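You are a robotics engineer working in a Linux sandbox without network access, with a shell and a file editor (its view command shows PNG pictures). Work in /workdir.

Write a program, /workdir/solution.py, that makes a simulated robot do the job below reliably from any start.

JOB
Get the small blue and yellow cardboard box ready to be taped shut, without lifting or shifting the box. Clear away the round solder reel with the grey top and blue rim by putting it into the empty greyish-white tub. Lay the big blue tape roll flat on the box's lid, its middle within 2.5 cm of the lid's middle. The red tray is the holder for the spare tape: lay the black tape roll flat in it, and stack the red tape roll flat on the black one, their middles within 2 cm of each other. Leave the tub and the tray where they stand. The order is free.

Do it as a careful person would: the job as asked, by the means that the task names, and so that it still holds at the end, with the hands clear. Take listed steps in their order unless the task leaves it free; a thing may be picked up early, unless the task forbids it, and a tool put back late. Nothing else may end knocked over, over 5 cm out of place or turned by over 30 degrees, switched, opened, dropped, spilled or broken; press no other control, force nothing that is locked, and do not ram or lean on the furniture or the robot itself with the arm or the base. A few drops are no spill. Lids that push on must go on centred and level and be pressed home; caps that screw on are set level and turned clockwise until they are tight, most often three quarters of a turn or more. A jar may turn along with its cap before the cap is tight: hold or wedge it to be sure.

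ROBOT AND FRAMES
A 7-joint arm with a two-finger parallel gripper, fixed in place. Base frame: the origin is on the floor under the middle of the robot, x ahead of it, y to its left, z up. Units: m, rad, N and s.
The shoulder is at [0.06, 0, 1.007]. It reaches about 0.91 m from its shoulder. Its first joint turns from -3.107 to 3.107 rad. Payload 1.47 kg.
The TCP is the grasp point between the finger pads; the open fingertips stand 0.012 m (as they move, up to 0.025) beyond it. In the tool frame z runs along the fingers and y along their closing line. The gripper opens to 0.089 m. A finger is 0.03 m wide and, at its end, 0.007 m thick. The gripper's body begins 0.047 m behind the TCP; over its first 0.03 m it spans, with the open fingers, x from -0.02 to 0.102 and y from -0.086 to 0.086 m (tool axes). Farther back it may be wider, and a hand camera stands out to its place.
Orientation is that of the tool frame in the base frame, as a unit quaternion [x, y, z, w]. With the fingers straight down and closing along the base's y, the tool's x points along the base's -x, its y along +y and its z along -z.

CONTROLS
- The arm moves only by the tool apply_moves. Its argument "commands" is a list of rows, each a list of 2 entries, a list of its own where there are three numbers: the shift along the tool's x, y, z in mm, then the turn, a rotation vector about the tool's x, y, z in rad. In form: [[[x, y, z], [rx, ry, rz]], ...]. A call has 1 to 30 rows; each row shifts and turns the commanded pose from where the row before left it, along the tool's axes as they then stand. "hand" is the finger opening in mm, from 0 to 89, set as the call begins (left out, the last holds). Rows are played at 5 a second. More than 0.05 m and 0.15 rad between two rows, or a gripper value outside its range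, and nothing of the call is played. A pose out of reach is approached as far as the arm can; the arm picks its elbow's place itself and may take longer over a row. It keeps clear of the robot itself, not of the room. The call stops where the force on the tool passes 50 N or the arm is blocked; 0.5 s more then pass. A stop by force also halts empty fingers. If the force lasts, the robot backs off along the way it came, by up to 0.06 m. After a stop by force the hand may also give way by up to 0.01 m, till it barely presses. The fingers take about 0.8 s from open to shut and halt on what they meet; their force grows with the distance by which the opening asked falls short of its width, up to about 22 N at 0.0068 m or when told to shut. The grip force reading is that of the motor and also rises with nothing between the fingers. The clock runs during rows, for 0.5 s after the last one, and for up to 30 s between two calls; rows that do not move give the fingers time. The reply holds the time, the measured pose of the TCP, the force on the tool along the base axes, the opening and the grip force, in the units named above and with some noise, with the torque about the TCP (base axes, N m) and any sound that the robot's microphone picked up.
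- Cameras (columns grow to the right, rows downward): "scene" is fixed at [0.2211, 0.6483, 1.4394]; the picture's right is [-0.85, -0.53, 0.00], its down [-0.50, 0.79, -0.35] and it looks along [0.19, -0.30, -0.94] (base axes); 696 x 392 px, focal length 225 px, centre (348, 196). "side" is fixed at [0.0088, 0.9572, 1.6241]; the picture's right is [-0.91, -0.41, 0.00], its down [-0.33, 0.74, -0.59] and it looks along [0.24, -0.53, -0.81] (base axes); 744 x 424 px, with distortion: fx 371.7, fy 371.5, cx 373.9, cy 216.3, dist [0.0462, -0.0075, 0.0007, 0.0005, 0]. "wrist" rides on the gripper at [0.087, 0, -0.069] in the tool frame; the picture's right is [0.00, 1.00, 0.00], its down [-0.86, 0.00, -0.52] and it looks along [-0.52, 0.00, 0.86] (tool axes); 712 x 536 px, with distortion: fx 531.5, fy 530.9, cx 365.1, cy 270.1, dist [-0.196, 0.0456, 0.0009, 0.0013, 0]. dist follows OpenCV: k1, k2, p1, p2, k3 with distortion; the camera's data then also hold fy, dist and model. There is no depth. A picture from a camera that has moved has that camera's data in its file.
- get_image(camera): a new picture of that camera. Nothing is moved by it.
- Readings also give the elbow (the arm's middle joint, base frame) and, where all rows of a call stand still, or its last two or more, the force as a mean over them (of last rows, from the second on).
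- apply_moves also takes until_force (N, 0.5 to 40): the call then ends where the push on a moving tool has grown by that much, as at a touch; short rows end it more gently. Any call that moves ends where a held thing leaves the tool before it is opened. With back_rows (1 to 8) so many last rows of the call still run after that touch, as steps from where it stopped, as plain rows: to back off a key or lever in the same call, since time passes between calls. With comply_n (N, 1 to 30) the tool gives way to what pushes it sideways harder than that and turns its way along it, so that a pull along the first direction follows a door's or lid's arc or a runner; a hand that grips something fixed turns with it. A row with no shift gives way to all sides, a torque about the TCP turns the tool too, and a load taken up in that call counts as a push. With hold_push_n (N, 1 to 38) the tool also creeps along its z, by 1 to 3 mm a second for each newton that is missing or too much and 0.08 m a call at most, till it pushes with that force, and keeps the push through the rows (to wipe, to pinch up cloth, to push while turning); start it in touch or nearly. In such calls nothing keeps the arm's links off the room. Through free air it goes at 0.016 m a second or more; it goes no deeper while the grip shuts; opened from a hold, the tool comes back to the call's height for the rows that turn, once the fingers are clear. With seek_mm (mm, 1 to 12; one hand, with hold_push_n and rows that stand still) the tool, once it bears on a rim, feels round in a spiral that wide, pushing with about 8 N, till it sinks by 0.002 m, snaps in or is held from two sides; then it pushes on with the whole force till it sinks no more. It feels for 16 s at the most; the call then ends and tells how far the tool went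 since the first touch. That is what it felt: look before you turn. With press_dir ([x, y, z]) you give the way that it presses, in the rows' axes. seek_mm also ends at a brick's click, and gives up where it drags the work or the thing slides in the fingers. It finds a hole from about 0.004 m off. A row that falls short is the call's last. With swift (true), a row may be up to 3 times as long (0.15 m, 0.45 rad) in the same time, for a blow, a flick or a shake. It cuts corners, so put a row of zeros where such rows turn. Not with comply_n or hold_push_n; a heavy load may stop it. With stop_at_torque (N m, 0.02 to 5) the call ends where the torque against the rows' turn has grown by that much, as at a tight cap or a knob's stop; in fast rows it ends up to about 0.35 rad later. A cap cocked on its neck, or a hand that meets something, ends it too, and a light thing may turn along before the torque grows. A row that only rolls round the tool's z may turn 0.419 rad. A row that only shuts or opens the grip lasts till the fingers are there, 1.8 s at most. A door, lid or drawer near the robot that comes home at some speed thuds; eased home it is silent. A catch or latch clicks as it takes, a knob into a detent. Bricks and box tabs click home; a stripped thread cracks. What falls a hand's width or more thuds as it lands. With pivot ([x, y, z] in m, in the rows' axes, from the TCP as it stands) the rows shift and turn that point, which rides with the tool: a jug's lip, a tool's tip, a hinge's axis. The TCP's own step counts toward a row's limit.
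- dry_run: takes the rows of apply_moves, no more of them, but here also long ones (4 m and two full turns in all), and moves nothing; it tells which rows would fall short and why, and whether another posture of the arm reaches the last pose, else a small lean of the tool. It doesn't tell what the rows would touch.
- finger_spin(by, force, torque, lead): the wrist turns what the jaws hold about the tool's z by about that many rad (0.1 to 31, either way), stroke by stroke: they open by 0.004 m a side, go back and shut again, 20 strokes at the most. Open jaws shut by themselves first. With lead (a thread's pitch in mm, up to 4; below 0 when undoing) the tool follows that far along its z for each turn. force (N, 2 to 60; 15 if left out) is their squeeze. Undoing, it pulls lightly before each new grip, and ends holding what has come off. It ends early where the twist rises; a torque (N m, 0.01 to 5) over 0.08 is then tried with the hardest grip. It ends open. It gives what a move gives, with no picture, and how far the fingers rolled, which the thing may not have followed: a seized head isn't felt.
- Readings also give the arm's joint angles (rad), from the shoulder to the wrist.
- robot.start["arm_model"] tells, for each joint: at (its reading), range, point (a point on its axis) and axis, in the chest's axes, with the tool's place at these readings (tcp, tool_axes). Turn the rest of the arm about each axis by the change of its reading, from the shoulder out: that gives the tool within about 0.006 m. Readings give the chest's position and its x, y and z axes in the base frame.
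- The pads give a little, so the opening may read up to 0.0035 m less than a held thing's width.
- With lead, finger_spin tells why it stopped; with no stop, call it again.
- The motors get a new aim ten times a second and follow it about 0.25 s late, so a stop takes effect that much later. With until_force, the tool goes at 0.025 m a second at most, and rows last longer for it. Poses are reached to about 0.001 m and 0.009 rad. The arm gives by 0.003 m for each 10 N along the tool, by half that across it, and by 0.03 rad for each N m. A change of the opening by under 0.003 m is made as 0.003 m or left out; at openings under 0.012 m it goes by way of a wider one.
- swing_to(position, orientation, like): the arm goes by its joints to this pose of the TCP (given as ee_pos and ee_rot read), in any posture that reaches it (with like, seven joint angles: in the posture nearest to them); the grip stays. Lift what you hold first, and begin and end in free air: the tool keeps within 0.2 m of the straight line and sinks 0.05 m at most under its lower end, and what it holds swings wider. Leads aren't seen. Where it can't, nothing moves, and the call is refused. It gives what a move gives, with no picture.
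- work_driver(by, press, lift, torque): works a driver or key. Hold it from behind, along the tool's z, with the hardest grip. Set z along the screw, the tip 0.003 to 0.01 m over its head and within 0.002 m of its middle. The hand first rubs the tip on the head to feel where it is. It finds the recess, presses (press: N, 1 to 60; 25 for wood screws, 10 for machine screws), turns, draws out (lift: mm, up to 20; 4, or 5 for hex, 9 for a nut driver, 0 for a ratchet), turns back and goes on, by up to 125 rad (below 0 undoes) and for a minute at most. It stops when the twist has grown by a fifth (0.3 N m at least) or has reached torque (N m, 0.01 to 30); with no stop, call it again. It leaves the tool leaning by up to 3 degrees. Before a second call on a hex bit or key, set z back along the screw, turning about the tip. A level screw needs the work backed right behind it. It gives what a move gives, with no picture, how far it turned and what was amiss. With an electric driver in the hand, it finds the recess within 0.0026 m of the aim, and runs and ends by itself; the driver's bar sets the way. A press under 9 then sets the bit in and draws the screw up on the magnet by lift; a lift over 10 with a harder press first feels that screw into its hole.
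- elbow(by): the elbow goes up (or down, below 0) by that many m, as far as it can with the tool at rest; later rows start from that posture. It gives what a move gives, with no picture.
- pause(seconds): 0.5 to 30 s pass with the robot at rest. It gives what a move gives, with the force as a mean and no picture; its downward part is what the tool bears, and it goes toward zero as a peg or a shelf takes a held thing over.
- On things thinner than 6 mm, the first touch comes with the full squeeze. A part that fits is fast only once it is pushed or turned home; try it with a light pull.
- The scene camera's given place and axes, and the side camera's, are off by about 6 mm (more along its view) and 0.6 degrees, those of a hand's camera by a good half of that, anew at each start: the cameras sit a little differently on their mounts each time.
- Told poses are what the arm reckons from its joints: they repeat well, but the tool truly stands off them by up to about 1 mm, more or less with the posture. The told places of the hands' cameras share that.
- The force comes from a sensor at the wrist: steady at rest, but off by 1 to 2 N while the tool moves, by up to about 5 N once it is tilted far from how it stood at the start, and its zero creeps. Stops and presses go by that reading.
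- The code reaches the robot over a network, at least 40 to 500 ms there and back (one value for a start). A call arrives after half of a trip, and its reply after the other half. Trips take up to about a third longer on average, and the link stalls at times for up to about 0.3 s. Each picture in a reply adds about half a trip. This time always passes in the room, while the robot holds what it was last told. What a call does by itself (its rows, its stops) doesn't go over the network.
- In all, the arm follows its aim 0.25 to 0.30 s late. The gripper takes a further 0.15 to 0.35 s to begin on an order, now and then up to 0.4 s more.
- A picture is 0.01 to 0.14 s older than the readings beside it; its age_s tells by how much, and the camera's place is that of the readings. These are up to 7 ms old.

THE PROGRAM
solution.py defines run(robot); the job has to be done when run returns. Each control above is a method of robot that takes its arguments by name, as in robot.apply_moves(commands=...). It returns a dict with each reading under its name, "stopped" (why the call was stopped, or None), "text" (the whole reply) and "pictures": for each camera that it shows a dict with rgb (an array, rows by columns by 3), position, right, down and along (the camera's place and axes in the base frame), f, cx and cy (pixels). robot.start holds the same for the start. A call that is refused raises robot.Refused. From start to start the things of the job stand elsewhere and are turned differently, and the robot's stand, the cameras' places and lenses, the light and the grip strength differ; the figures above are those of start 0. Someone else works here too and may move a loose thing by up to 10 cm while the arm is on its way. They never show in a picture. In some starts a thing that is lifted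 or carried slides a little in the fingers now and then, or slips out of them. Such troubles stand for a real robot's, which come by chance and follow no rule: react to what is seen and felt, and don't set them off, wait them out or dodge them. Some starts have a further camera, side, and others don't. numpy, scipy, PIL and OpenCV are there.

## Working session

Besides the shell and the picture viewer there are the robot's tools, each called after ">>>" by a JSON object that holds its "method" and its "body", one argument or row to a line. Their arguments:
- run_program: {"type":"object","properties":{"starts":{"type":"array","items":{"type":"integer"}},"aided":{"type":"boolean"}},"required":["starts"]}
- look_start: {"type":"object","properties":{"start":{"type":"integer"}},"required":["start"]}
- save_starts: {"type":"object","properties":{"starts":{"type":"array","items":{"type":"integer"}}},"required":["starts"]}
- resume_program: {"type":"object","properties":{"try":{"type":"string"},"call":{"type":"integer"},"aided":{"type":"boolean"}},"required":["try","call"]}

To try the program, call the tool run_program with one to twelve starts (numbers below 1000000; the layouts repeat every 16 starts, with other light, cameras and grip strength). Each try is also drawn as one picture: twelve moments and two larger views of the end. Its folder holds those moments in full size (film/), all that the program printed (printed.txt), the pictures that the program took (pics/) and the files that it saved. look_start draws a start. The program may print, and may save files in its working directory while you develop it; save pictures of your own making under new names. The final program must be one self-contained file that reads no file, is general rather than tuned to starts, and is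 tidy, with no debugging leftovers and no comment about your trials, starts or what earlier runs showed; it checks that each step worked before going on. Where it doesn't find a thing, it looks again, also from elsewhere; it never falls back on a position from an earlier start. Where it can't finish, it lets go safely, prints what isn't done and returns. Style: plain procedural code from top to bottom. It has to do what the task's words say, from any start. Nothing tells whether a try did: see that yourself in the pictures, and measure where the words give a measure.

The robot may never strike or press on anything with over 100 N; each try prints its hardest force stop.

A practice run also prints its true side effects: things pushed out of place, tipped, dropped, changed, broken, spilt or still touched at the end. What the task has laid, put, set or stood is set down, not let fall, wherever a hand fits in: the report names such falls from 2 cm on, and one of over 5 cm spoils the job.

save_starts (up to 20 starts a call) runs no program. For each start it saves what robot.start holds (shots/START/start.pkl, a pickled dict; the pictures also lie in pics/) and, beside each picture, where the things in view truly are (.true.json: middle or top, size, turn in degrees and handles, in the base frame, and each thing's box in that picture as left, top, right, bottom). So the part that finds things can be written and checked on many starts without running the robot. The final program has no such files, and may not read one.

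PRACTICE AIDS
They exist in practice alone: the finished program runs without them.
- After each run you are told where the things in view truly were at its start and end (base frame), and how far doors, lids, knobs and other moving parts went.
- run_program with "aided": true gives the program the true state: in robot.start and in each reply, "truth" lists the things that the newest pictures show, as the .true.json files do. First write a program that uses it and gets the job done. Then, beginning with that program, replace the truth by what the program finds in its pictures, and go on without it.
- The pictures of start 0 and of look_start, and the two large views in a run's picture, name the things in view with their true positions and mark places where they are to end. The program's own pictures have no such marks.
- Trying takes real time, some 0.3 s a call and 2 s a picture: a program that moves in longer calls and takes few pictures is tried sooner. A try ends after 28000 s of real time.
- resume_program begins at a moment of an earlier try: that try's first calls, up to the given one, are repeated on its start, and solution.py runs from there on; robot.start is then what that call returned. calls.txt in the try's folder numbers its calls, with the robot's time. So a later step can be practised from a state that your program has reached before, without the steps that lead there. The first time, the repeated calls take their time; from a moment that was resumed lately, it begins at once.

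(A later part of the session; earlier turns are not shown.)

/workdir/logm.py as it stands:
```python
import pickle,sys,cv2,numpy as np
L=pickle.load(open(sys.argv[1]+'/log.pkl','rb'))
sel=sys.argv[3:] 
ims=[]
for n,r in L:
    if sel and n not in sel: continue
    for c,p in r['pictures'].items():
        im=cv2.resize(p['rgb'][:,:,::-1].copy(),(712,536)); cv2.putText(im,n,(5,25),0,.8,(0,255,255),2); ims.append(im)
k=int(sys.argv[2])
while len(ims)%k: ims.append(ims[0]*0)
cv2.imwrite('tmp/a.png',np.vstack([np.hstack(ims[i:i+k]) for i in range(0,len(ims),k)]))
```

>>> {"method": "run_program", "body": {
  "starts": [24,25,26,27,28,29,30,31],
  "aided": true
}}

```text
start 24: the program ran to its end; ended at 31 s after 28 calls; force stops 0; side effects: none; picture: runs/005_start24/film.png
truly, at the start (base frame, m): solder reel middle [0.354, 0.424, 0.762], turned 135.0 degrees; white parts tub middle [0.141, 0.636, 0.75], turned -135.0 degrees; blue tape roll middle [0.197, 0.513, 0.735], turned 129.0 degrees; flux paste box middle [0.354, 0.424, 0.735], turned 135.0 degrees; insulating tape middle [0.477, 0.375, 0.729], turned 20.0 degrees; red parts tray top [0.371, 0.243, 0.724], turned -112.0 degrees; insulating tape middle [0.489, 0.134, 0.729], turned 56.0 degrees; red parts tray middle [0.371, 0.243, 0.729], turned -112.0 degrees; lid middle [0.566, 0.403, 0.863], turned -45.0 degrees; lid middle [0.516, 0.453, 0.863], turned -45.0 degrees; distilled water bottle middle [0.566, 0.403, 0.794], turned -45.0 degrees; disc thermostat middle [0.728, 0.226, 0.729], turned 135.0 degrees; grey AA cell middle [0.767, 0.176, 0.731], turned 135.0 degrees; alcohol bottle middle [0.516, 0.453, 0.794], turned -45.0 degrees; new short pink fuse middle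 [0.746, 0.244, 0.727], turned 135.0 degrees; blue AA cell middle [0.787, 0.196, 0.731], turned 135.0 degrees
truly, at the end (base frame, m): solder reel middle [0.354, 0.424, 0.762], turned 135.0 degrees; white parts tub middle [0.141, 0.636, 0.75], turned -135.0 degrees; blue tape roll middle [0.197, 0.513, 0.735], turned 129.0 degrees; flux paste box middle [0.354, 0.424, 0.735], turned 135.0 degrees; insulating tape middle [0.477, 0.375, 0.729], turned 20.0 degrees; red parts tray top [0.371, 0.243, 0.724], turned -112.0 degrees; insulating tape middle [0.489, 0.134, 0.729], turned 56.0 degrees; board scrubbing brush middle [0.316, 0.606, 0.728], turned 135.0 degrees; yellow power board middle [0.329, 0.714, 0.736], turned 143.0 degrees; scorched short fuse middle [0.351, 0.644, 0.725], turned 143.0 degrees; dusting brush middle [0.384, 0.817, 0.746], turned -93.0 degrees; open tin of tip tinner middle [0.095, 0.93, 0.726], turned 135.0 degrees; cellulose tip sponge middle [0.187, 0.958, 0.731]; steel sponge dish middle [0.187, 0.958, 0.728], turned 135.0 degrees; glass dish middle [0.458, 0.507, 0.737], turned 135.0 degrees; soldering iron middle [0.083, 1.009, 0.765], turned -135.0 degrees
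truly, parts that move: wire clip jaw turns from 0 (shut) to 26 (open) degrees: -0 at the start, -0 to -0 on the way, -0 at the end

start 25: the program ran to its end; ended at 41 s after 28 calls; force stops 0; side effects: none; picture: runs/005_start25/film.png
truly, at the start (base frame, m): solder reel middle [0.389, 0.53, 0.762], turned 135.0 degrees; white parts tub middle [0.078, 0.689, 0.75], turned 146.0 degrees; blue tape roll middle [0.25, 0.545, 0.735], turned 123.0 degrees; flux paste box middle [0.389, 0.53, 0.735], turned 135.0 degrees; insulating tape middle [0.642, 0.146, 0.729], turned 162.0 degrees; red parts tray top [0.498, 0.412, 0.724], turned 57.0 degrees; insulating tape middle [0.421, 0.317, 0.729], turned -112.0 degrees; lid middle [0.552, 0.559, 0.863], turned -45.0 degrees; lid middle [0.601, 0.509, 0.863], turned -45.0 degrees; red parts tray middle [0.498, 0.412, 0.729], turned 57.0 degrees; alcohol bottle middle [0.552, 0.559, 0.794], turned -45.0 degrees; distilled water bottle middle [0.601, 0.509, 0.794], turned -45.0 degrees; glass dish middle [0.493, 0.613, 0.737], turned 135.0 degrees
truly, at the end (base frame, m): solder reel middle [0.389, 0.53, 0.762], turned 135.0 degrees; white parts tub middle [0.078, 0.689, 0.75], turned 146.0 degrees; blue tape roll middle [0.25, 0.545, 0.735], turned 123.0 degrees; flux paste box middle [0.389, 0.53, 0.735], turned 135.0 degrees; insulating tape middle [0.642, 0.146, 0.729], turned 162.0 degrees; red parts tray top [0.498, 0.412, 0.724], turned 57.0 degrees; insulating tape middle [0.421, 0.317, 0.729], turned -112.0 degrees; board scrubbing brush middle [0.351, 0.712, 0.728], turned 135.0 degrees; yellow power board middle [0.365, 0.82, 0.736], turned 143.0 degrees; scorched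 short fuse middle [0.387, 0.75, 0.725], turned 143.0 degrees; open tin of tip tinner middle [0.131, 1.036, 0.726], turned 135.0 degrees; soldering iron middle [0.118, 1.115, 0.765], turned -135.0 degrees; cellulose tip sponge middle [0.223, 1.064, 0.731]; steel sponge dish middle [0.223, 1.064, 0.728], turned 135.0 degrees; dusting brush middle [0.419, 0.923, 0.746], turned -93.0 degrees

start 26: the program ran to its end; ended at 36 s after 28 calls; force stops 0; side effects: none; picture: runs/005_start26/film.png
truly, at the start (base frame, m): solder reel middle [0.354, 0.495, 0.762], turned 135.0 degrees; white parts tub middle [0.052, 0.625, 0.75], turned -24.0 degrees; blue tape roll middle [0.176, 0.521, 0.735], turned 150.0 degrees; flux paste box middle [0.354, 0.495, 0.735], turned 135.0 degrees; insulating tape middle [0.655, 0.244, 0.729], turned -145.0 degrees; red parts tray top [0.445, 0.38, 0.724], turned 131.0 degrees; insulating tape middle [0.674, 0.373, 0.729], turned 14.0 degrees; board scrubbing brush middle [0.316, 0.677, 0.728], turned 135.0 degrees
truly, at the end (base frame, m): solder reel middle [0.354, 0.495, 0.762], turned 135.0 degrees; white parts tub middle [0.052, 0.625, 0.75], turned -24.0 degrees; blue tape roll middle [0.176, 0.521, 0.735], turned 150.0 degrees; flux paste box middle [0.354, 0.495, 0.735], turned 135.0 degrees; insulating tape middle [0.655, 0.244, 0.729], turned -145.0 degrees; red parts tray top [0.445, 0.38, 0.724], turned 131.0 degrees; insulating tape middle [0.674, 0.373, 0.729], turned 14.0 degrees; board scrubbing brush middle [0.316, 0.677, 0.728], turned 135.0 degrees; yellow power board middle [0.329, 0.785, 0.736], turned 143.0 degrees; open tin of tip tinner middle [0.095, 1.001, 0.726],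 turned 135.0 degrees; glass dish middle [0.458, 0.578, 0.737], turned 135.0 degrees

start 27: the program ran to its end; ended at 33 s after 28 calls; force stops 0; side effects: none; picture: runs/005_start27/film.png
truly, at the start (base frame, m): solder reel middle [0.283, 0.495, 0.762], turned 135.0 degrees; white parts tub middle [0.052, 0.779, 0.75], turned 117.0 degrees; blue tape roll middle [0.067, 0.586, 0.735], turned -1.0 degrees; flux paste box middle [0.283, 0.495, 0.735], turned 135.0 degrees; insulating tape middle [0.605, 0.441, 0.729], turned 58.0 degrees; red parts tray top [0.238, 0.365, 0.724], turned 129.0 degrees; insulating tape middle [0.43, 0.383, 0.729], turned 15.0 degrees; lid middle [0.445, 0.523, 0.863], turned -45.0 degrees; red parts tray middle [0.238, 0.365, 0.729], turned 129.0 degrees; lid middle [0.495, 0.474, 0.863], turned -45.0 degrees; board scrubbing brush middle [0.245, 0.677, 0.728], turned 135.0 degrees; alcohol bottle middle [0.445, 0.523, 0.794], turned -45.0 degrees
truly, at the end (base frame, m): solder reel middle [0.283, 0.495, 0.762], turned 135.0 degrees; white parts tub middle [0.052, 0.779, 0.75], turned 117.0 degrees; blue tape roll middle [0.067, 0.586, 0.735], turned -1.0 degrees; flux paste box middle [0.283, 0.495, 0.735], turned 135.0 degrees; insulating tape middle [0.605, 0.441, 0.729], turned 58.0 degrees; red parts tray top [0.238, 0.365, 0.724], turned 129.0 degrees; insulating tape middle [0.43, 0.383, 0.729], turned 15.0 degrees; yellow power board middle [0.258, 0.785, 0.736], turned 143.0 degrees; open tin of tip tinner middle [0.025, 1.001, 0.726], turned 135.0 degrees; board scrubbing brush middle [0.245, 0.677, 0.728], turned 135.0 degrees; scorched short fuse middle [0.281, 0.715, 0.725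], turned 143.0 degrees; cellulose tip sponge middle [0.117, 1.029, 0.731]; steel sponge dish middle [0.117, 1.029, 0.728], turned 135.0 degrees; soldering iron middle [0.012, 1.08, 0.765], turned -135.0 degrees; dusting brush middle [0.313, 0.887, 0.746], turned -93.0 degrees; iron stand middle [0.007, 1.075, 0.752], turned 135.0 degrees
truly, parts that move: wire clip jaw turns from 0 (shut) to 26 (open) degrees: -0 at the start, -0 to -0 on the way, -0 at the end

start 28: the program ran to its end; ended at 37 s after 28 calls; force stops 0; side effects: none; picture: runs/005_start28/film.png
truly, at the start (base frame, m): solder reel middle [0.354, 0.495, 0.762], turned 135.0 degrees; white parts tub middle [0.076, 0.726, 0.75], turned -12.0 degrees; blue tape roll middle [0.211, 0.45, 0.735], turned 47.0 degrees; flux paste box middle [0.354, 0.495, 0.735], turned 135.0 degrees; insulating tape middle [0.677, 0.13, 0.729], turned 46.0 degrees; red parts tray top [0.39, 0.302, 0.724], turned 43.0 degrees; insulating tape middle [0.575, 0.193, 0.729], turned -8.0 degrees; red parts tray middle [0.39, 0.302, 0.729], turned 43.0 degrees; lid middle [0.516, 0.523, 0.863], turned -45.0 degrees; lid middle [0.566, 0.474, 0.863], turned -45.0 degrees; alcohol bottle middle [0.516, 0.523, 0.794], turned -45.0 degrees; distilled water bottle middle [0.566, 0.474, 0.794], turned -45.0 degrees
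truly, at the end (base frame, m): solder reel middle [0.354, 0.495, 0.762], turned 135.0 degrees; white parts tub middle [0.076, 0.726, 0.75], turned -12.0 degrees; blue tape roll middle [0.211, 0.45, 0.735], turned 47.0 degrees; flux paste box middle [0.354, 0.495, 0.735], turned 135.0 degrees; insulating tape middle [0.677, 0.13, 0.729], turned 46.0 degrees; red parts tray top [0.39, 0.302, 0.724], turned 43.0 degrees; insulating tape middle [0.575, 0.193, 0.729], turned -8.0 degrees; yellow power board middle [0.329, 0.785, 0.736], turned 143.0 degrees; board scrubbing brush middle [0.316, 0.677, 0.728], turned 135.0 degrees; open tin of tip tinner middle [0.095, 1.001, 0.726], turned 135.0 degrees; soldering iron middle [0.083, 1.08, 0.765], turned -135.0 degrees; cellulose tip sponge middle [0.187, 1.029, 0.731]; steel sponge dish middle [0.187, 1.029, 0.728], turned 135.0 degrees; dusting brush middle [0.384, 0.887, 0.746], turned -93.0 degrees; iron stand middle [0.078, 1.075, 0.752], turned 135.0 degrees; glass dish middle [0.458, 0.578, 0.737], turned 135.0 degrees

start 29: the program ran to its end; ended at 34 s after 28 calls; force stops 0; side effects: none; picture: runs/005_start29/film.png
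truly, at the start (base frame, m): solder reel middle [0.354, 0.566, 0.762], turned 135.0 degrees; white parts tub middle [0.041, 0.766, 0.75], turned -114.0 degrees; blue tape roll middle [0.228, 0.518, 0.735], turned -75.0 degrees; flux paste box middle [0.354, 0.566, 0.735], turned 135.0 degrees; insulating tape middle [0.636, 0.481, 0.729], turned 178.0 degrees; red parts tray top [0.4, 0.383, 0.724], turned 2.0 degrees; insulating tape middle [0.543, 0.334, 0.729], turned 21.0 degrees
truly, at the end (base frame, m): solder reel middle [0.354, 0.566, 0.762], turned 135.0 degrees; white parts tub middle [0.041, 0.766, 0.75], turned -114.0 degrees; blue tape roll middle [0.228, 0.518, 0.735], turned -75.0 degrees; flux paste box middle [0.354, 0.566, 0.735], turned 135.0 degrees; insulating tape middle [0.636, 0.481, 0.729], turned 178.0 degrees; red parts tray top [0.4, 0.383, 0.724], turned 2.0 degrees; insulating tape middle [0.543, 0.334, 0.729], turned 21.0 degrees; board scrubbing brush middle [0.316, 0.747, 0.728], turned 135.0 degrees; yellow power board middle [0.329, 0.856, 0.736], turned 143.0 degrees; scorched short fuse middle [0.351, 0.786, 0.725], turned 143.0 degrees; dusting brush middle [0.384, 0.958, 0.746], turned -93.0 degrees

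start 30: the program ran to its end; ended at 32 s after 28 calls; force stops 0; side effects: none; picture: runs/005_start30/film.png
truly, at the start (base frame, m): solder reel middle [0.354, 0.495, 0.762], turned 135.0 degrees; white parts tub middle [0.044, 0.723, 0.75], turned -171.0 degrees; blue tape roll middle [0.205, 0.467, 0.735], turned -42.0 degrees; flux paste box middle [0.354, 0.495, 0.735], turned 135.0 degrees; insulating tape middle [0.618, 0.375, 0.729], turned 52.0 degrees; red parts tray top [0.395, 0.351, 0.724], turned -132.0 degrees; insulating tape middle [0.552, 0.229, 0.729], turned 34.0 degrees; red parts tray middle [0.395, 0.351, 0.729], turned -132.0 degrees; lid middle [0.566, 0.474, 0.863], turned -45.0 degrees; disc thermostat middle [0.728, 0.297, 0.729], turned 135.0 degrees; grey AA cell middle [0.767, 0.247, 0.731], turned 135.0 degrees; rectifier diode middle [0.81, 0.199, 0.726], turned 135.0 degrees; blue AA cell middle [0.787, 0.266, 0.731], turned 135.0 degrees
truly, at the end (base frame, m): solder reel middle [0.354, 0.495, 0.762], turned 135.0 degrees; white parts tub middle [0.044, 0.723, 0.75], turned -171.0 degrees; blue tape roll middle [0.205, 0.467, 0.735], turned -42.0 degrees; flux paste box middle [0.354, 0.495, 0.735], turned 135.0 degrees; insulating tape middle [0.618, 0.375, 0.729], turned 52.0 degrees; red parts tray top [0.395, 0.351, 0.724], turned -132.0 degrees; insulating tape middle [0.552, 0.229, 0.729], turned 34.0 degrees; yellow power board middle [0.329, 0.785, 0.736], turned 143.0 degrees; open tin of tip tinner middle [0.095, 1.001, 0.726], turned 135.0 degrees; board scrubbing brush middle [0.316, 0.677, 0.728], turned 135.0 degrees; soldering iron middle [0.083, 1.08, 0.765], turned -135.0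 degrees; cellulose tip sponge middle [0.187, 1.029, 0.731]; steel sponge dish middle [0.187, 1.029, 0.728], turned 135.0 degrees; iron stand middle [0.078, 1.075, 0.752], turned 135.0 degrees; dusting brush middle [0.384, 0.887, 0.746], turned -93.0 degrees; temperature dial middle [-0.038, 1.135, 0.763], turned to -120.0 degrees (shut -120.0, open 120.0)
truly, parts that move: temperature dial turns from -120 (shut) to 120 (open) degrees: -120 at the start, -120 to -120 on the way, -120 at the end

start 31: the program ran to its end; ended at 35 s after 28 calls; force stops 0; side effects: none; picture: runs/005_start31/film.png
truly, at the start (base frame, m): solder reel middle [0.424, 0.495, 0.762], turned 135.0 degrees; white parts tub middle [0.21, 0.711, 0.75], turned 107.0 degrees; blue tape roll middle [0.241, 0.524, 0.735], turned 153.0 degrees; flux paste box middle [0.424, 0.495, 0.735], turned 135.0 degrees; insulating tape middle [0.713, 0.422, 0.729], turned 144.0 degrees; red parts tray top [0.479, 0.356, 0.724], turned 36.0 degrees; insulating tape middle [0.655, 0.066, 0.729], turned 156.0 degrees; red parts tray middle [0.479, 0.356, 0.729], turned 36.0 degrees
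truly, at the end (base frame, m): solder reel middle [0.424, 0.495, 0.762], turned 135.0 degrees; white parts tub middle [0.21, 0.711, 0.75], turned 107.0 degrees; blue tape roll middle [0.241, 0.524, 0.735], turned 153.0 degrees; flux paste box middle [0.424, 0.495, 0.735], turned 135.0 degrees; insulating tape middle [0.713, 0.422, 0.729], turned 144.0 degrees; red parts tray top [0.479, 0.356, 0.724], turned 36.0 degrees; insulating tape middle [0.655, 0.066, 0.729], turned 156.0 degrees; board scrubbing brush middle [0.387, 0.677, 0.728], turned 135.0 degrees; yellow power board middle [0.4, 0.785, 0.736], turned 143.0 degrees; scorched short fuse middle [0.422, 0.715, 0.725], turned 143.0 degrees; dusting brush middle [0.455, 0.887, 0.746], turned -93.0 degrees; open tin of tip tinner middle [0.166, 1.001, 0.726], turned 135.0 degrees; cellulose tip sponge middle [0.258, 1.029, 0.731]; steel sponge dish middle [0.258, 1.029, 0.728], turned 135.0 degrees; soldering iron middle [0.154, 1.08, 0.765], turned -135.0 degrees; glass dish middle [0.528, 0.578, 0.737], turned 135.0 degrees
```

```bash
cd /workdir; python3 logm.py runs/005_start29 4; python3 -c "
import cv2
a=cv2.imread('tmp/a.png'); cv2.imwrite('tmp/a.png',cv2.resize(a,None,fx=.7,fy=.7,interpolation=cv2.INTER_AREA))"
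```

```text
(no output)
```

View /workdir/tmp/a.png

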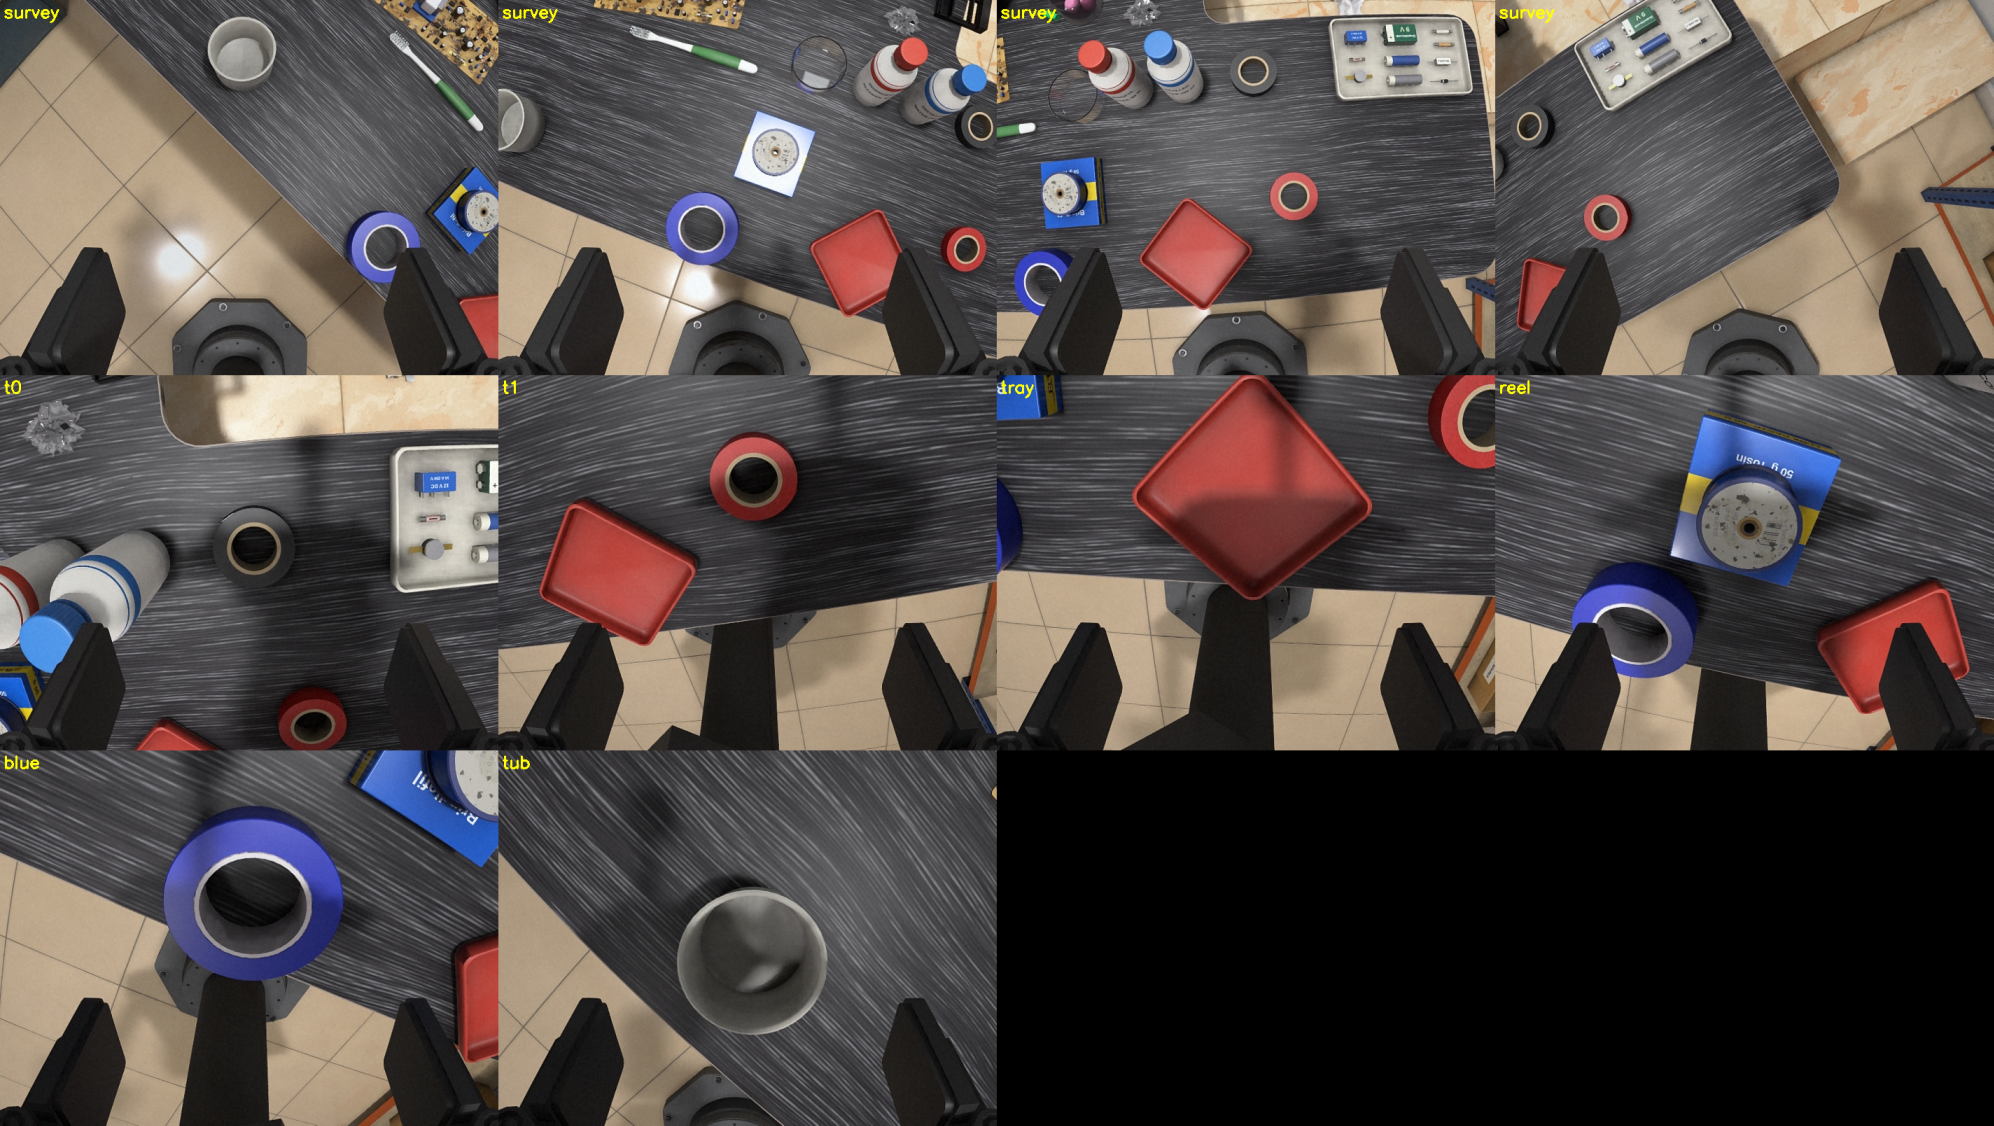

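```bash
cd /workdir; cat > data.py <<'E'
import pickle,glob,numpy as np
def load():
    D={}
    for d in sorted(glob.glob('runs/00[45]_start*')):
        D[int(d.split('start')[1])]=pickle.load(open(d+'/log.pkl','rb'))
    return D
E
cat > tmp/f.py <<'E'
import sys; sys.path.insert(0,'.')
from data import *; import cv2
from scipy.spatial.transform import Rotation as Rot
D=load(); tiles=[]
for s,L in D.items():
    ims=np.array([r['pictures']['wrist']['rgb'] for n,r in L[:4]])
    m=ims.max(0)[340:,:,::-1]
    tiles.append(m)
    p=L[0][1]['pictures']['wrist']; rd=L[0][1]['reading']
    R=Rot.from_quat(rd['ee_rot']).as_matrix()
    print(s,p['f'],p['cx'],p['cy'],p['dist'][:2],np.round(R.T@(p['position']-rd['ee_pos']),4),np.round(R.T@p['along'],3),rd['opening'])
cv2.imwrite('tmp/a.png',np.vstack([np.hstack(tiles[i:i+2]) for i in range(0,8,2)]))
cv2.imwrite('tmp/b.png',cv2.resize((255*(np.hstack([tiles[0][:,:220],tiles[0][:,-200:]])/255.)**.5).astype('u1'),None,fx=4,fy=4,interpolation=cv2.INTER_CUBIC))
E
python3 tmp/f.py
```

```text
16 531.5 365.1 270.1 [-0.196   0.0456] [ 0.0867 -0.0007 -0.0698] [-0.517 -0.     0.856] 0.0888
17 531.5 365.1 270.1 [-0.196   0.0456] [ 0.0871  0.0004 -0.0694] [-0.517 -0.     0.856] 0.0888
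18 531.5 365.1 270.1 [-0.196   0.0456] [ 0.0875 -0.0004 -0.0699] [-0.517  0.001  0.856] 0.0887
19 531.5 365.1 270.1 [-0.196   0.0456] [ 0.0868  0.0006 -0.0699] [-0.518  0.001  0.855] 0.089
20 531.5 365.1 270.1 [-0.196   0.0456] [ 0.0869  0.0006 -0.0698] [-0.517  0.001  0.856] 0.0887
21 531.5 365.1 270.1 [-0.196   0.0456] [ 0.0865 -0.0001 -0.0699] [-0.518  0.     0.855] 0.0889
22 531.5 365.1 270.1 [-0.196   0.0456] [ 0.0872  0.0002 -0.0692] [-0.516 -0.001  0.857] 0.0888
23 531.5 365.1 270.1 [-0.196   0.0456] [ 0.087   0.0003 -0.0695] [-0.516 -0.     0.857] 0.0888
24 531.5 365.1 270.1 [-0.196   0.0456] [ 0.0871  0.0007 -0.0694] [-0.517  0.001  0.856] 0.0888
25 531.5 365.1 270.1 [-0.196   0.0456] [ 0.0864  0.0009 -0.0695] [-0.516 -0.002  0.857] 0.0889
26 531.5 365.1 270.1 [-0.196   0.0456] [ 0.087   0.     -0.0696] [-0.518  0.001  0.856] 0.0888
27 531.5 365.1 270.1 [-0.196   0.0456] [ 0.0868 -0.0003 -0.07  ] [-0.516  0.002  0.856] 0.0889
28 531.5 365.1 270.1 [-0.196   0.0456] [ 0.087  -0.0004 -0.0693] [-0.518  0.001  0.855] 0.0889
29 531.5 365.1 270.1 [-0.196   0.0456] [ 0.0867  0.0002 -0.0695] [-0.517 -0.     0.856] 0.0888
30 531.5 365.1 270.1 [-0.196   0.0456] [ 0.0865 -0.0004 -0.0696] [-0.517  0.     0.856] 0.0888
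31 531.5 365.1 270.1 [-0.196   0.0456] [ 0.0869 -0.0004 -0.0696] [-0.518  0.002  0.855] 0.0887
```

View /workdir/tmp/b.png

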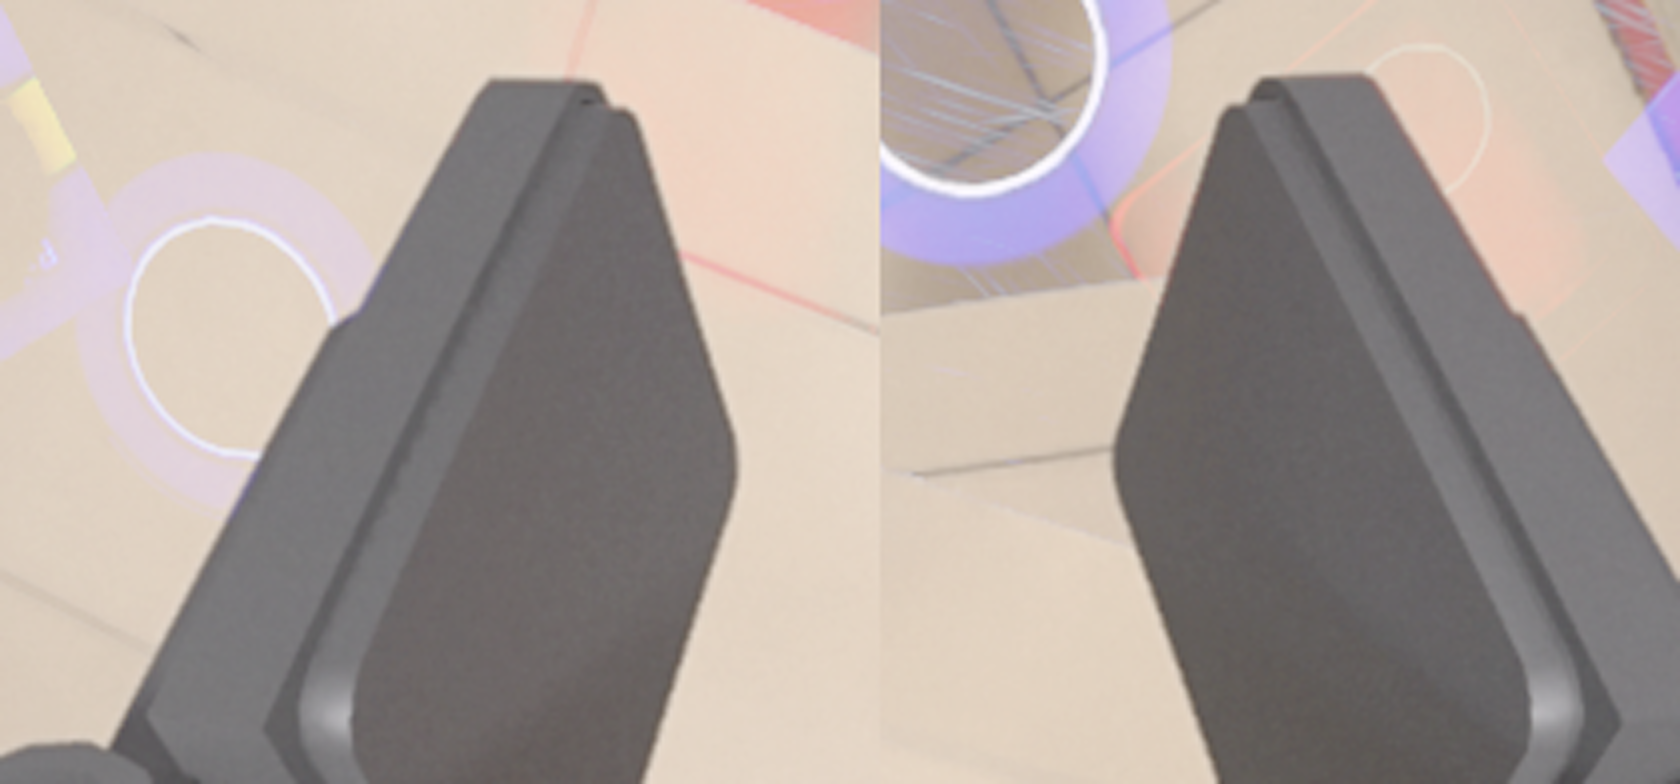

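```bash
cd /workdir; cat > vis.py <<'E'
import cv2
import numpy as np
from scipy.spatial.transform import Rotation

UP = np.array([0.0, 0.0, 1.0])

# ---------------------------------------------------------------- the hand
CAMERA_AT = np.array([0.0869, 0.0, -0.0696])
CAMERA_AXES = np.array([[0.0, -0.8558, -0.5173], [1.0, 0.0, 0.0], [0.0, -0.5173, 0.8558]])
OPEN = 0.089


def tip_length(opening):
    """How far the fingertips stand beyond the TCP: they swing on 55 mm links."""
    return np.sqrt(0.055 ** 2 - (opening / 2 - 0.009) ** 2) - 0.030


# ---------------------------------------------------------------- shapes
GREEN, VALUE, RED, BLUE = range(4)


def circle(radius, channel, sign, count=48):
    """Edge points (x, y, z, tangent, channel); sign is +1 where the inside is brighter."""
    a = np.arange(count) * 2 * np.pi / count
    c, s, o = np.cos(a), np.sin(a), np.zeros(count)
    return np.column_stack([radius * c, radius * s, o, -sign * s, sign * c, o, o + channel])


def line(start, end, channel, count):
    """Edge points along a line whose left side is the brighter one."""
    start, end = np.array(start, float), np.array(end, float)
    along = (end - start) / np.linalg.norm(end - start)
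    return np.array([[*p, *along, channel] for p in np.linspace(start, end, count)])


def rectangle(length, width, corner, channel):
    a, b, c = length / 2, width / 2, corner
    sides = [((c - a, -b), (a - c, -b)), ((a, c - b), (a, b - c)),
             ((a - c, b), (c - a, b)), ((-a, b - c), (-a, c - b))]
    return np.vstack([line((*p, 0), (*q, 0), channel, 20) for p, q in sides])


FP = dict(x=0.016, t=0.0065, dz=0.0, pz=0.001, xf=-0.015)
def finger_outline(opening):
    y, z = opening / 2, tip_length(opening)
    x, t = FP['x'], FP['t']
    right = np.vstack([
        line((x, y + t - 0.001, z+FP['dz']), (x, y + 0.003, z+FP['dz']), VALUE, 8),
        line((x, y + t, z - 0.011), (x, y + t, z - 0.003), VALUE, 10),
        line((0.011, y, z - FP['pz']), (-0.010, y, z - FP['pz']), VALUE, 14),
        line((FP['xf'], y, z - 0.006), (FP['xf'], y, z - 0.018), VALUE, 10)])
    right[:,3:6]*=-1
    return np.vstack([right, right * [1, -1, 1, -1, 1, -1, 1]])


# ---------------------------------------------------------------- pictures
def project(view, points):
    """Pixels of base-frame points."""
    p = (points - view['place']) @ view['axes']
    depth = np.maximum(p[..., 2], 0.01)
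    x, y = p[..., 0] / depth, p[..., 1] / depth
    k1, k2, p1, p2, k3 = view['dist']
    r2 = x * x + y * y
    gain = 1 + r2 * (k1 + r2 * (k2 + r2 * k3))
    u = x * gain + 2 * p1 * x * y + p2 * (r2 + 2 * x * x)
    v = y * gain + 2 * p2 * x * y + p1 * (r2 + 2 * y * y)
    return np.stack([u, v], -1) * view['focal'] + view['centre']


def sample(image, pixels):
    """Image values at a 2-d array of pixels; 0 outside the picture."""
    return cv2.remap(image, np.clip(pixels, -9, 9999).astype(np.float32), None, cv2.INTER_LINEAR)


def channels_of(rgb):
    r, g, b = np.moveaxis(cv2.GaussianBlur(rgb.astype(np.float32), (0, 0), 0.7), -1, 0)
    return [g, np.maximum(np.maximum(r, g), b), r - np.maximum(g, b), b - np.maximum(r, g)]


def make_view(picture, opening, mount_error):
    axes = np.column_stack([picture[k] for k in ('right', 'down', 'along')])
    tool = Rotation.from_matrix(axes @ CAMERA_AXES.T).as_matrix()
    tcp = np.array(picture['position']) - tool @ CAMERA_AT
    view = {'place': picture['position'] + tool @ mount_error, 'axes': axes, 'tcp': tcp, 'tool': tool,
            'focal': np.array([picture['f'], picture.get('fy', picture['f'])]),
            'centre': np.array([picture['cx'], picture['cy']]) - 0.5,
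            'dist': picture.get('dist', np.zeros(5)), 'rgb': picture['rgb'],
            'channels': channels_of(picture['rgb']),
            'free': np.ones(picture['rgb'].shape[:2], np.float32)}
    y, z = opening / 2, tip_length(opening)
    for side in (1, -1):
        corners = [(x, side * (y + dy), z + dz) for x in (-0.017, 0.017)
                   for dy, dz in ((-0.001, 0.001), (0.008, 0.001), (0.013, -0.015), (0.025, -0.05), (-0.001, -0.05))]
        hide(view, tcp + np.array(corners) @ tool.T)
    return view


def hide(view, points):
    """Marks the part of the picture that a convex body covers."""
    cv2.fillConvexPoly(view['free'], cv2.convexHull(project(view, points).round().astype(np.int32)), 0)


def measure_edges(view, edges, place, turn, span):
    """For each model point: its pixel, the way to the bright side, the nearest edge's offset and strength."""
    points = place + edges[:, :3] @ turn.T
    pixels = project(view, points)
    along = project(view, points + 0.0005 * edges[:, 3:6] @ turn.T) - pixels
    normal = along[:, ::-1] * [1, -1] / (np.linalg.norm(along, axis=1, keepdims=True) + 1e-9)
    steps = np.arange(-2 * np.ceil(span) - 3, 2 * np.ceil(span) + 4) / 2
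    probes = pixels[:, None] + steps[None, :, None] * normal[:, None]
    profile = np.zeros(probes.shape[:2], np.float32)
    for channel in np.unique(edges[:, 6]).astype(int):
        rows = edges[:, 6] == channel
        profile[rows] = sample(view['channels'][channel], probes[rows])
    free = sample(view['free'], probes) > 0.99
    slope = (profile[:, 4:] - profile[:, :-4]) * (free[:, 4:] & free[:, :-4])
    before, at, after, steps = slope[:, :-2], slope[:, 1:-1], slope[:, 2:], steps[3:-3]
    peaks = at * (at >= before) * (at > after) * np.exp(-0.5 * (steps / span) ** 2)
    pick = np.arange(len(edges)), peaks.argmax(1)
    bend = np.minimum(before[pick] - 2 * at[pick] + after[pick], -1e-6)
    offset = steps[pick[1]] + np.clip(0.25 * (before[pick] - after[pick]) / bend, -0.25, 0.25)
    middle = free.shape[1] // 2
    seen = free[:, middle - 4:middle + 5].all(1)
    return pixels, normal, offset, at[pick] * (peaks[pick] > 0) * seen, seen


def fit(view, edges, place, turn, slack, spans):
    """Moves a model onto the picture's edges. slack: how far shifts (m) and turns (rad) are to be expected."""
    slack, change = np.array(slack, float), np.zeros(6)
    moved = lambda c: (place + c[:3] * slack[:3], turn @ Rotation.from_rotvec(c[3:] * slack[3:]).as_matrix())
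    for span in spans:
        pixels, normal, offset, strength, seen = measure_edges(view, edges, *moved(change), span)
        columns = []
        for nudge in np.eye(6) * 1e-3:
            p, r = moved(change + nudge)
            columns.append(((project(view, p + edges[:, :3] @ r.T) - pixels) * normal).sum(1) / 1e-3)
        jacobian, step = np.column_stack(columns), np.zeros(6)
        for scale in (span, span / 2, span / 4, span / 4):
            weight = np.clip(strength / 15, 0, 1) / (1 + ((offset - jacobian @ step) / scale) ** 2) ** 2
            weight = weight / (4 * (span / 2) ** 2)
            step = np.linalg.solve(jacobian.T @ (jacobian * weight[:, None]) + np.eye(6),
                                   jacobian.T @ (weight * offset) - change)
        change = change + step
    place, turn = moved(change)
    _, _, offset, strength, seen = measure_edges(view, edges, place, turn, 3)
    tolerance = max(1.0, 0.0005 * view['focal'][0] / np.linalg.norm(place - view['place']))
    agree = np.clip(strength / 12, 0, 1) * (np.abs(offset) < tolerance)
    return place, turn, agree.sum() / max(seen.sum(), 1), seen.mean()


def find_mount_error(pictures, opening):
    """The camera's offset on its mount, from where it sees the open fingers."""
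    merged = dict(pictures[0], rgb=np.max([p['rgb'] for p in pictures], 0))
    view = make_view(merged, opening, np.zeros(3))
    view['free'][:] = 1
    place, _, match, _ = fit(view, finger_outline(opening), view['tcp'], view['tool'],
                             [0.01] * 3 + [0.0] * 2 + [0.0], (25, 16, 10, 6, 3, 2, 2))
    return view['tool'].T @ (view['tcp'] - place), match
E
cat > tmp/f.py <<'E'
import sys; sys.path.insert(0,'.')
from data import *; from vis import *
np.set_printoptions(precision=2,suppress=True,linewidth=200)
D=load(); E=[];O=[]
for s,L in D.items():
    pics=[r['pictures']['wrist'] for n,r in L[:4]]
    e,m=find_mount_error(pics,0.0888); E.append(e)
    v=make_view(dict(pics[0], rgb=np.max([p['rgb'] for p in pics], 0)),0.0888,e); v['free'][:]=1
    px,nr,off,st,seen=measure_edges(v,finger_outline(0.0888),v['tcp'],v['tool'],6)
    o=[np.median(off[a:b]) for k in (0,42) for a,b in ((k,k+8),(k+8,k+18),(k+18,k+32),(k+32,k+42))]; O.append(o)
    print(s,e*1000,round(m,2),np.array(o))
    if s==16:
        im=cv2.resize(v['rgb'][:,:,::-1],None,fx=2,fy=2)
        for p,n in zip(px,nr): cv2.line(im,tuple((p*2+.5).astype(int)),tuple((p*2+.5+8*n).astype(int)),(0,255,0))
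        cv2.imwrite('tmp/a.png',im[680:])
print(np.mean(E,0)*1000,np.std(E,0)*1000,np.mean(O,0))
E
python3 tmp/f.py
```

```text
16 [-4.21 -2.8   2.58] 0.83 [ 0.12 -0.22 -0.09 -0.12  3.93  0.36  0.04  0.06]
17 [ 2.74 -0.07  0.17] 0.82 [-2.49 -0.23 -0.32  0.04  0.22  0.23  0.15 -0.07]
18 [-0.14 -2.39 -2.65] 0.85 [ 0.57 -0.02 -0.04  0.07  0.3   0.15  0.06  0.05]
19 [-3.38 -0.18  0.12] 0.83 [-0.92 -0.16 -0.03 -0.11  1.13  0.32 -0.01  0.1 ]
20 [-3.01 -1.71  2.2 ] 0.84 [-1.98 -0.07  0.05 -0.16 -1.12  0.06 -0.04  0.13]
21 [ 1.25 -2.13 -1.1 ] 0.9 [-6.25 -0.08 -0.13  0.15 -0.16  0.24  0.25 -0.03]
22 [-1.54 -1.87 -2.03] 0.9 [ 0.53 -0.05 -2.04  0.01  2.92  0.06 -0.03  0.16]
23 [ 1.2  -0.05 -1.83] 0.85 [ 0.95  0.1   0.5  -0.63  0.07 -0.09 -0.53  0.21]
24 [-3.2  -0.6   1.96] 0.82 [-0.19  0.05  0.2  -0.36  0.67 -0.04 -0.33  0.63]
25 [6.28 2.39 0.96] 0.9 [ 0.34  0.22  0.05  0.27  0.04  0.11 -0.04  0.35]
26 [-3.95  1.87  0.41] 0.82 [ 2.95  0.05  0.05 -0.05 -0.68  0.05 -0.02  0.18]
27 [ 0.43 -0.37  1.37] 0.86 [ 2.9   0.04  0.32 -0.35  0.77 -0.09 -0.49  0.64]
28 [-1.13  1.61 -2.8 ] 0.83 [-1.54 -0.1  -0.25  0.15 -0.7   0.19  0.16 -0.07]
29 [-1.48  0.49 -2.48] 0.84 [-0.56  0.05  0.01  0.1   1.21  0.35  0.04  0.26]
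30 [-2.19 -0.38  4.99] 0.66 [ 2.18 -0.23 -0.01 -0.5   0.01  0.12 -2.64  0.07]
31 [1.81 2.54 0.69] 0.84 [ 0.17  0.13  0.07  0.    0.42  0.02 -0.06  0.32]
[-0.66 -0.23  0.16] [2.75 1.64 2.13] [-0.2  -0.03 -0.1  -0.09  0.56  0.13 -0.22  0.19]
```

View /workdir/tmp/a.png

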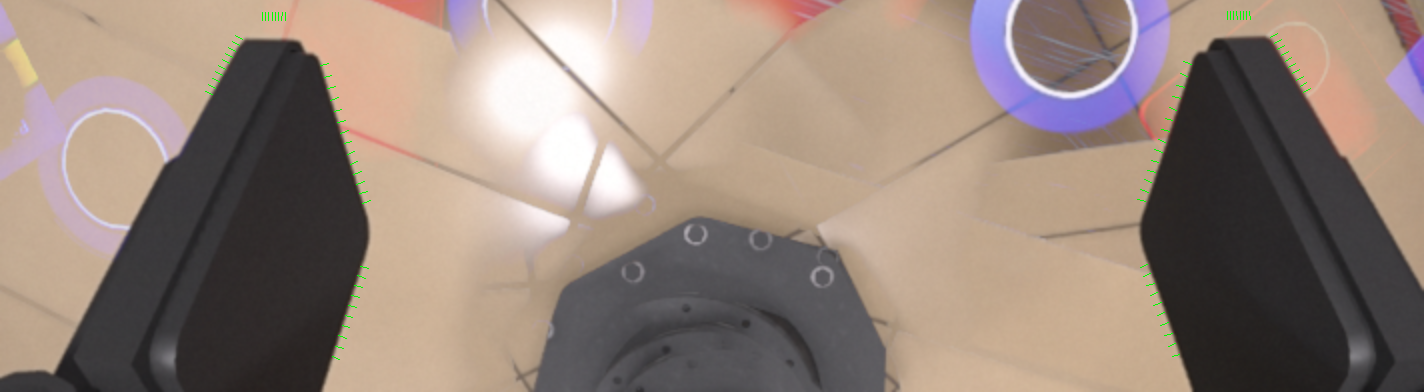

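```bash
cd /workdir; python3 - <<'E'
s=open('vis.py').read()
a=s.index("FP = dict"); b=s.index("# ---------------------------------------------------------------- pictures")
s=s[:a]+'''def finger_outline(opening):
    """The fingers' outline as the hand camera sees it, in the tool frame."""
    y, z = opening / 2, tip_length(opening)
    right = np.vstack([
        line((0.0145, y + 0.003, z - 0.0018), (0.0145, y + 0.0055, z - 0.0018), VALUE, 8),
        line((0.016, y + 0.0065, z - 0.005), (0.016, y + 0.0065, z - 0.013), VALUE, 10),
        line((-0.010, y, z - 0.001), (0.011, y, z - 0.001), VALUE, 14),
        line((-0.015, y, z - 0.018), (-0.015, y, z - 0.006), VALUE, 10)])
    return np.vstack([right, right * [1, -1, 1, -1, 1, -1, 1]])


'''+s[b:]
s=s.replace("(25, 16, 10, 6, 3, 2, 2))","(25, 16, 10, 6, 4, 4))")
open('vis.py','w').write(s)
E
python3 tmp/f.py | tail -8
cat >> data.py <<'E'
import json
def truth(s):
    """true top centres by kind for layout s%16"""
    T={}
    for c in ['scene','wrist','side']:
        for t in json.load(open(f'shots/{s%16}/pics/000_{c}.true.json'))['things']:
            if 'top' in t: T['tray']=(np.r_[t['top'][:2],0.738],t['yaw'])
            k={'solder reel':'reel','white parts tub':'tub','blue tape roll':'blue','flux paste box':'box'}.get(t['name'])
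            if k: T[k]=(np.r_[t['centre'][:2],t['foot_top_z'][1]],t['yaw'])
    tp=[t for t in json.load(open(f'shots/{s%16}/pics/000_scene.true.json'))['things'] if t['name']=='insulating tape']
    T['black']=(np.r_[tp[0]['centre'][:2],0.739],0); T['red']=(np.r_[tp[1]['centre'][:2],0.739],0)
    b=T['box'][0]
    T['bottles']=[np.array([b[0]+0.1625,b[1]+0.028,0.871]),np.array([b[0]+0.212,b[1]-0.0212,0.871])]
    return T
E
cat > tmp/g.py <<'E'
import sys; sys.path.insert(0,'.')
from data import *; from vis import *
np.set_printoptions(precision=2,suppress=True,linewidth=200)
D=load(); R={}
M={'black':[(0.0202,GREEN,1),(0.0166,GREEN,-1)],'red':[(0.0202,GREEN,1),(0.0166,GREEN,-1),(0.0305,RED,1)],
 'blue':[(0.0301,GREEN,1),(0.0274,GREEN,-1),(0.046,BLUE,1)],'reel':[(0.0256,GREEN,1),(0.0068,RED,1),(0.028,BLUE,1),(0.0256,BLUE,-1)],'tub':[(0.0414,GREEN,1),(0.0385,GREEN,-1)]}
for s,L in D.items():
    pics=[r['pictures']['wrist'] for n,r in L[:4]]
    e,m=find_mount_error(pics,0.0888); T=truth(s)
    for n,r in L[4:]:
        k={'t0':'black','t1':'red'}.get(n,n)
        if k not in M: continue
        v=make_view(r['pictures']['wrist'],0.0888,e)
        ed=np.vstack([circle(*c) for c in M[k]])
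        p,t,sc,seen=fit(v,ed,T[k][0],np.eye(3),[.01,.01,0,0,0,0],(8,5,3,2))
        px,nr,off,st,seen=measure_edges(v,ed,p,t,4)
        sg=np.repeat([c[2] for c in M[k]],48)
        mm=-sg*off*np.linalg.norm(p-v['place'])/531.5*1000
        R.setdefault(k,[]).append(np.r_[(p-T[k][0])[:2]*1000,sc,np.median(mm.reshape(-1,48),1),np.median(st.reshape(-1,48),1)])
for k,a in R.items(): print(k,'\n',np.median(a,0),'\n',np.std(a,0),'\n',np.min(a,0))
E
python3 tmp/g.py
```

```text
25 [6.13 2.39 0.72] 1.0 [ 0.98 -0.14 -0.43  0.49  0.57 -0.27 -0.59  0.53]
26 [-4.03  1.86  0.22] 1.0 [ 1.66 -0.17 -0.25  0.16  1.09 -0.13 -0.48  0.34]
27 [ 0.4  -0.39  1.18] 0.99 [ 2.32 -0.13 -0.02 -0.15  0.31 -0.08 -1.05  0.56]
28 [-1.23  1.63 -3.01] 1.0 [ 0.79 -0.33 -0.83  0.28  1.48 -0.14 -0.25  0.17]
29 [-1.61  0.5  -2.72] 1.0 [ 1.25 -0.3  -0.52  0.3   1.02 -0.06 -0.45  0.55]
30 [-2.17 -0.35  5.23] 0.91 [ 3.54  0.09  0.36 -0.66 -0.31  0.02 -1.92  0.22]
31 [1.71 2.53 0.47] 1.0 [ 1.31 -0.13 -0.35  0.32  0.72 -0.22 -0.66  0.4 ]
[-0.74 -0.23 -0.02] [2.74 1.63 2.2 ] [ 1.45 -0.26 -0.49  0.08  0.94 -0.1  -0.61  0.33]
black 
 [-0.52 -0.22  0.68  0.22  0.56 50.8  63.61] 
 [ 0.96  0.5   0.09  0.05  0.05  5.53 11.66] 
 [-2.22 -1.06  0.5   0.09  0.43 39.16 47.69]
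red 
 [-0.81 -0.27  0.55  0.2   0.56  0.59 43.24 59.95 37.73] 
 [ 0.86  0.71  0.06  0.04  0.06  0.08  7.27 15.29  5.21] 
 [-2.67 -1.47  0.45  0.13  0.44  0.49 35.1  44.77 30.59]
reel 
 [-0.46 -0.86  0.69 -0.06 -0.01  1.39 -0.04 46.01  7.71  0.36 16.71] 
 [0.7  0.58 0.02 0.05 0.04 0.11 0.07 6.03 0.7  1.16 2.29] 
 [-2.52 -1.82  0.66 -0.15 -0.04  1.23 -0.19 38.15  6.65  0.   13.62]
blue 
 [ 0.07 -0.34  0.43  0.45  0.42  0.82 67.5  66.08 36.91] 
 [ 0.55  0.78  0.12  0.1   0.08  0.11  5.86 10.31  3.31] 
 [-1.24 -1.74  0.31  0.25  0.24  0.59 57.1  53.13 33.24]
tub 
 [-0.2  -0.14  0.69  0.33 -0.25 69.18 23.24] 
 [0.72 0.8  0.07 0.12 0.1  8.03 6.1 ] 
 [-1.9  -1.57  0.61  0.18 -0.39 48.28 10.88]
```

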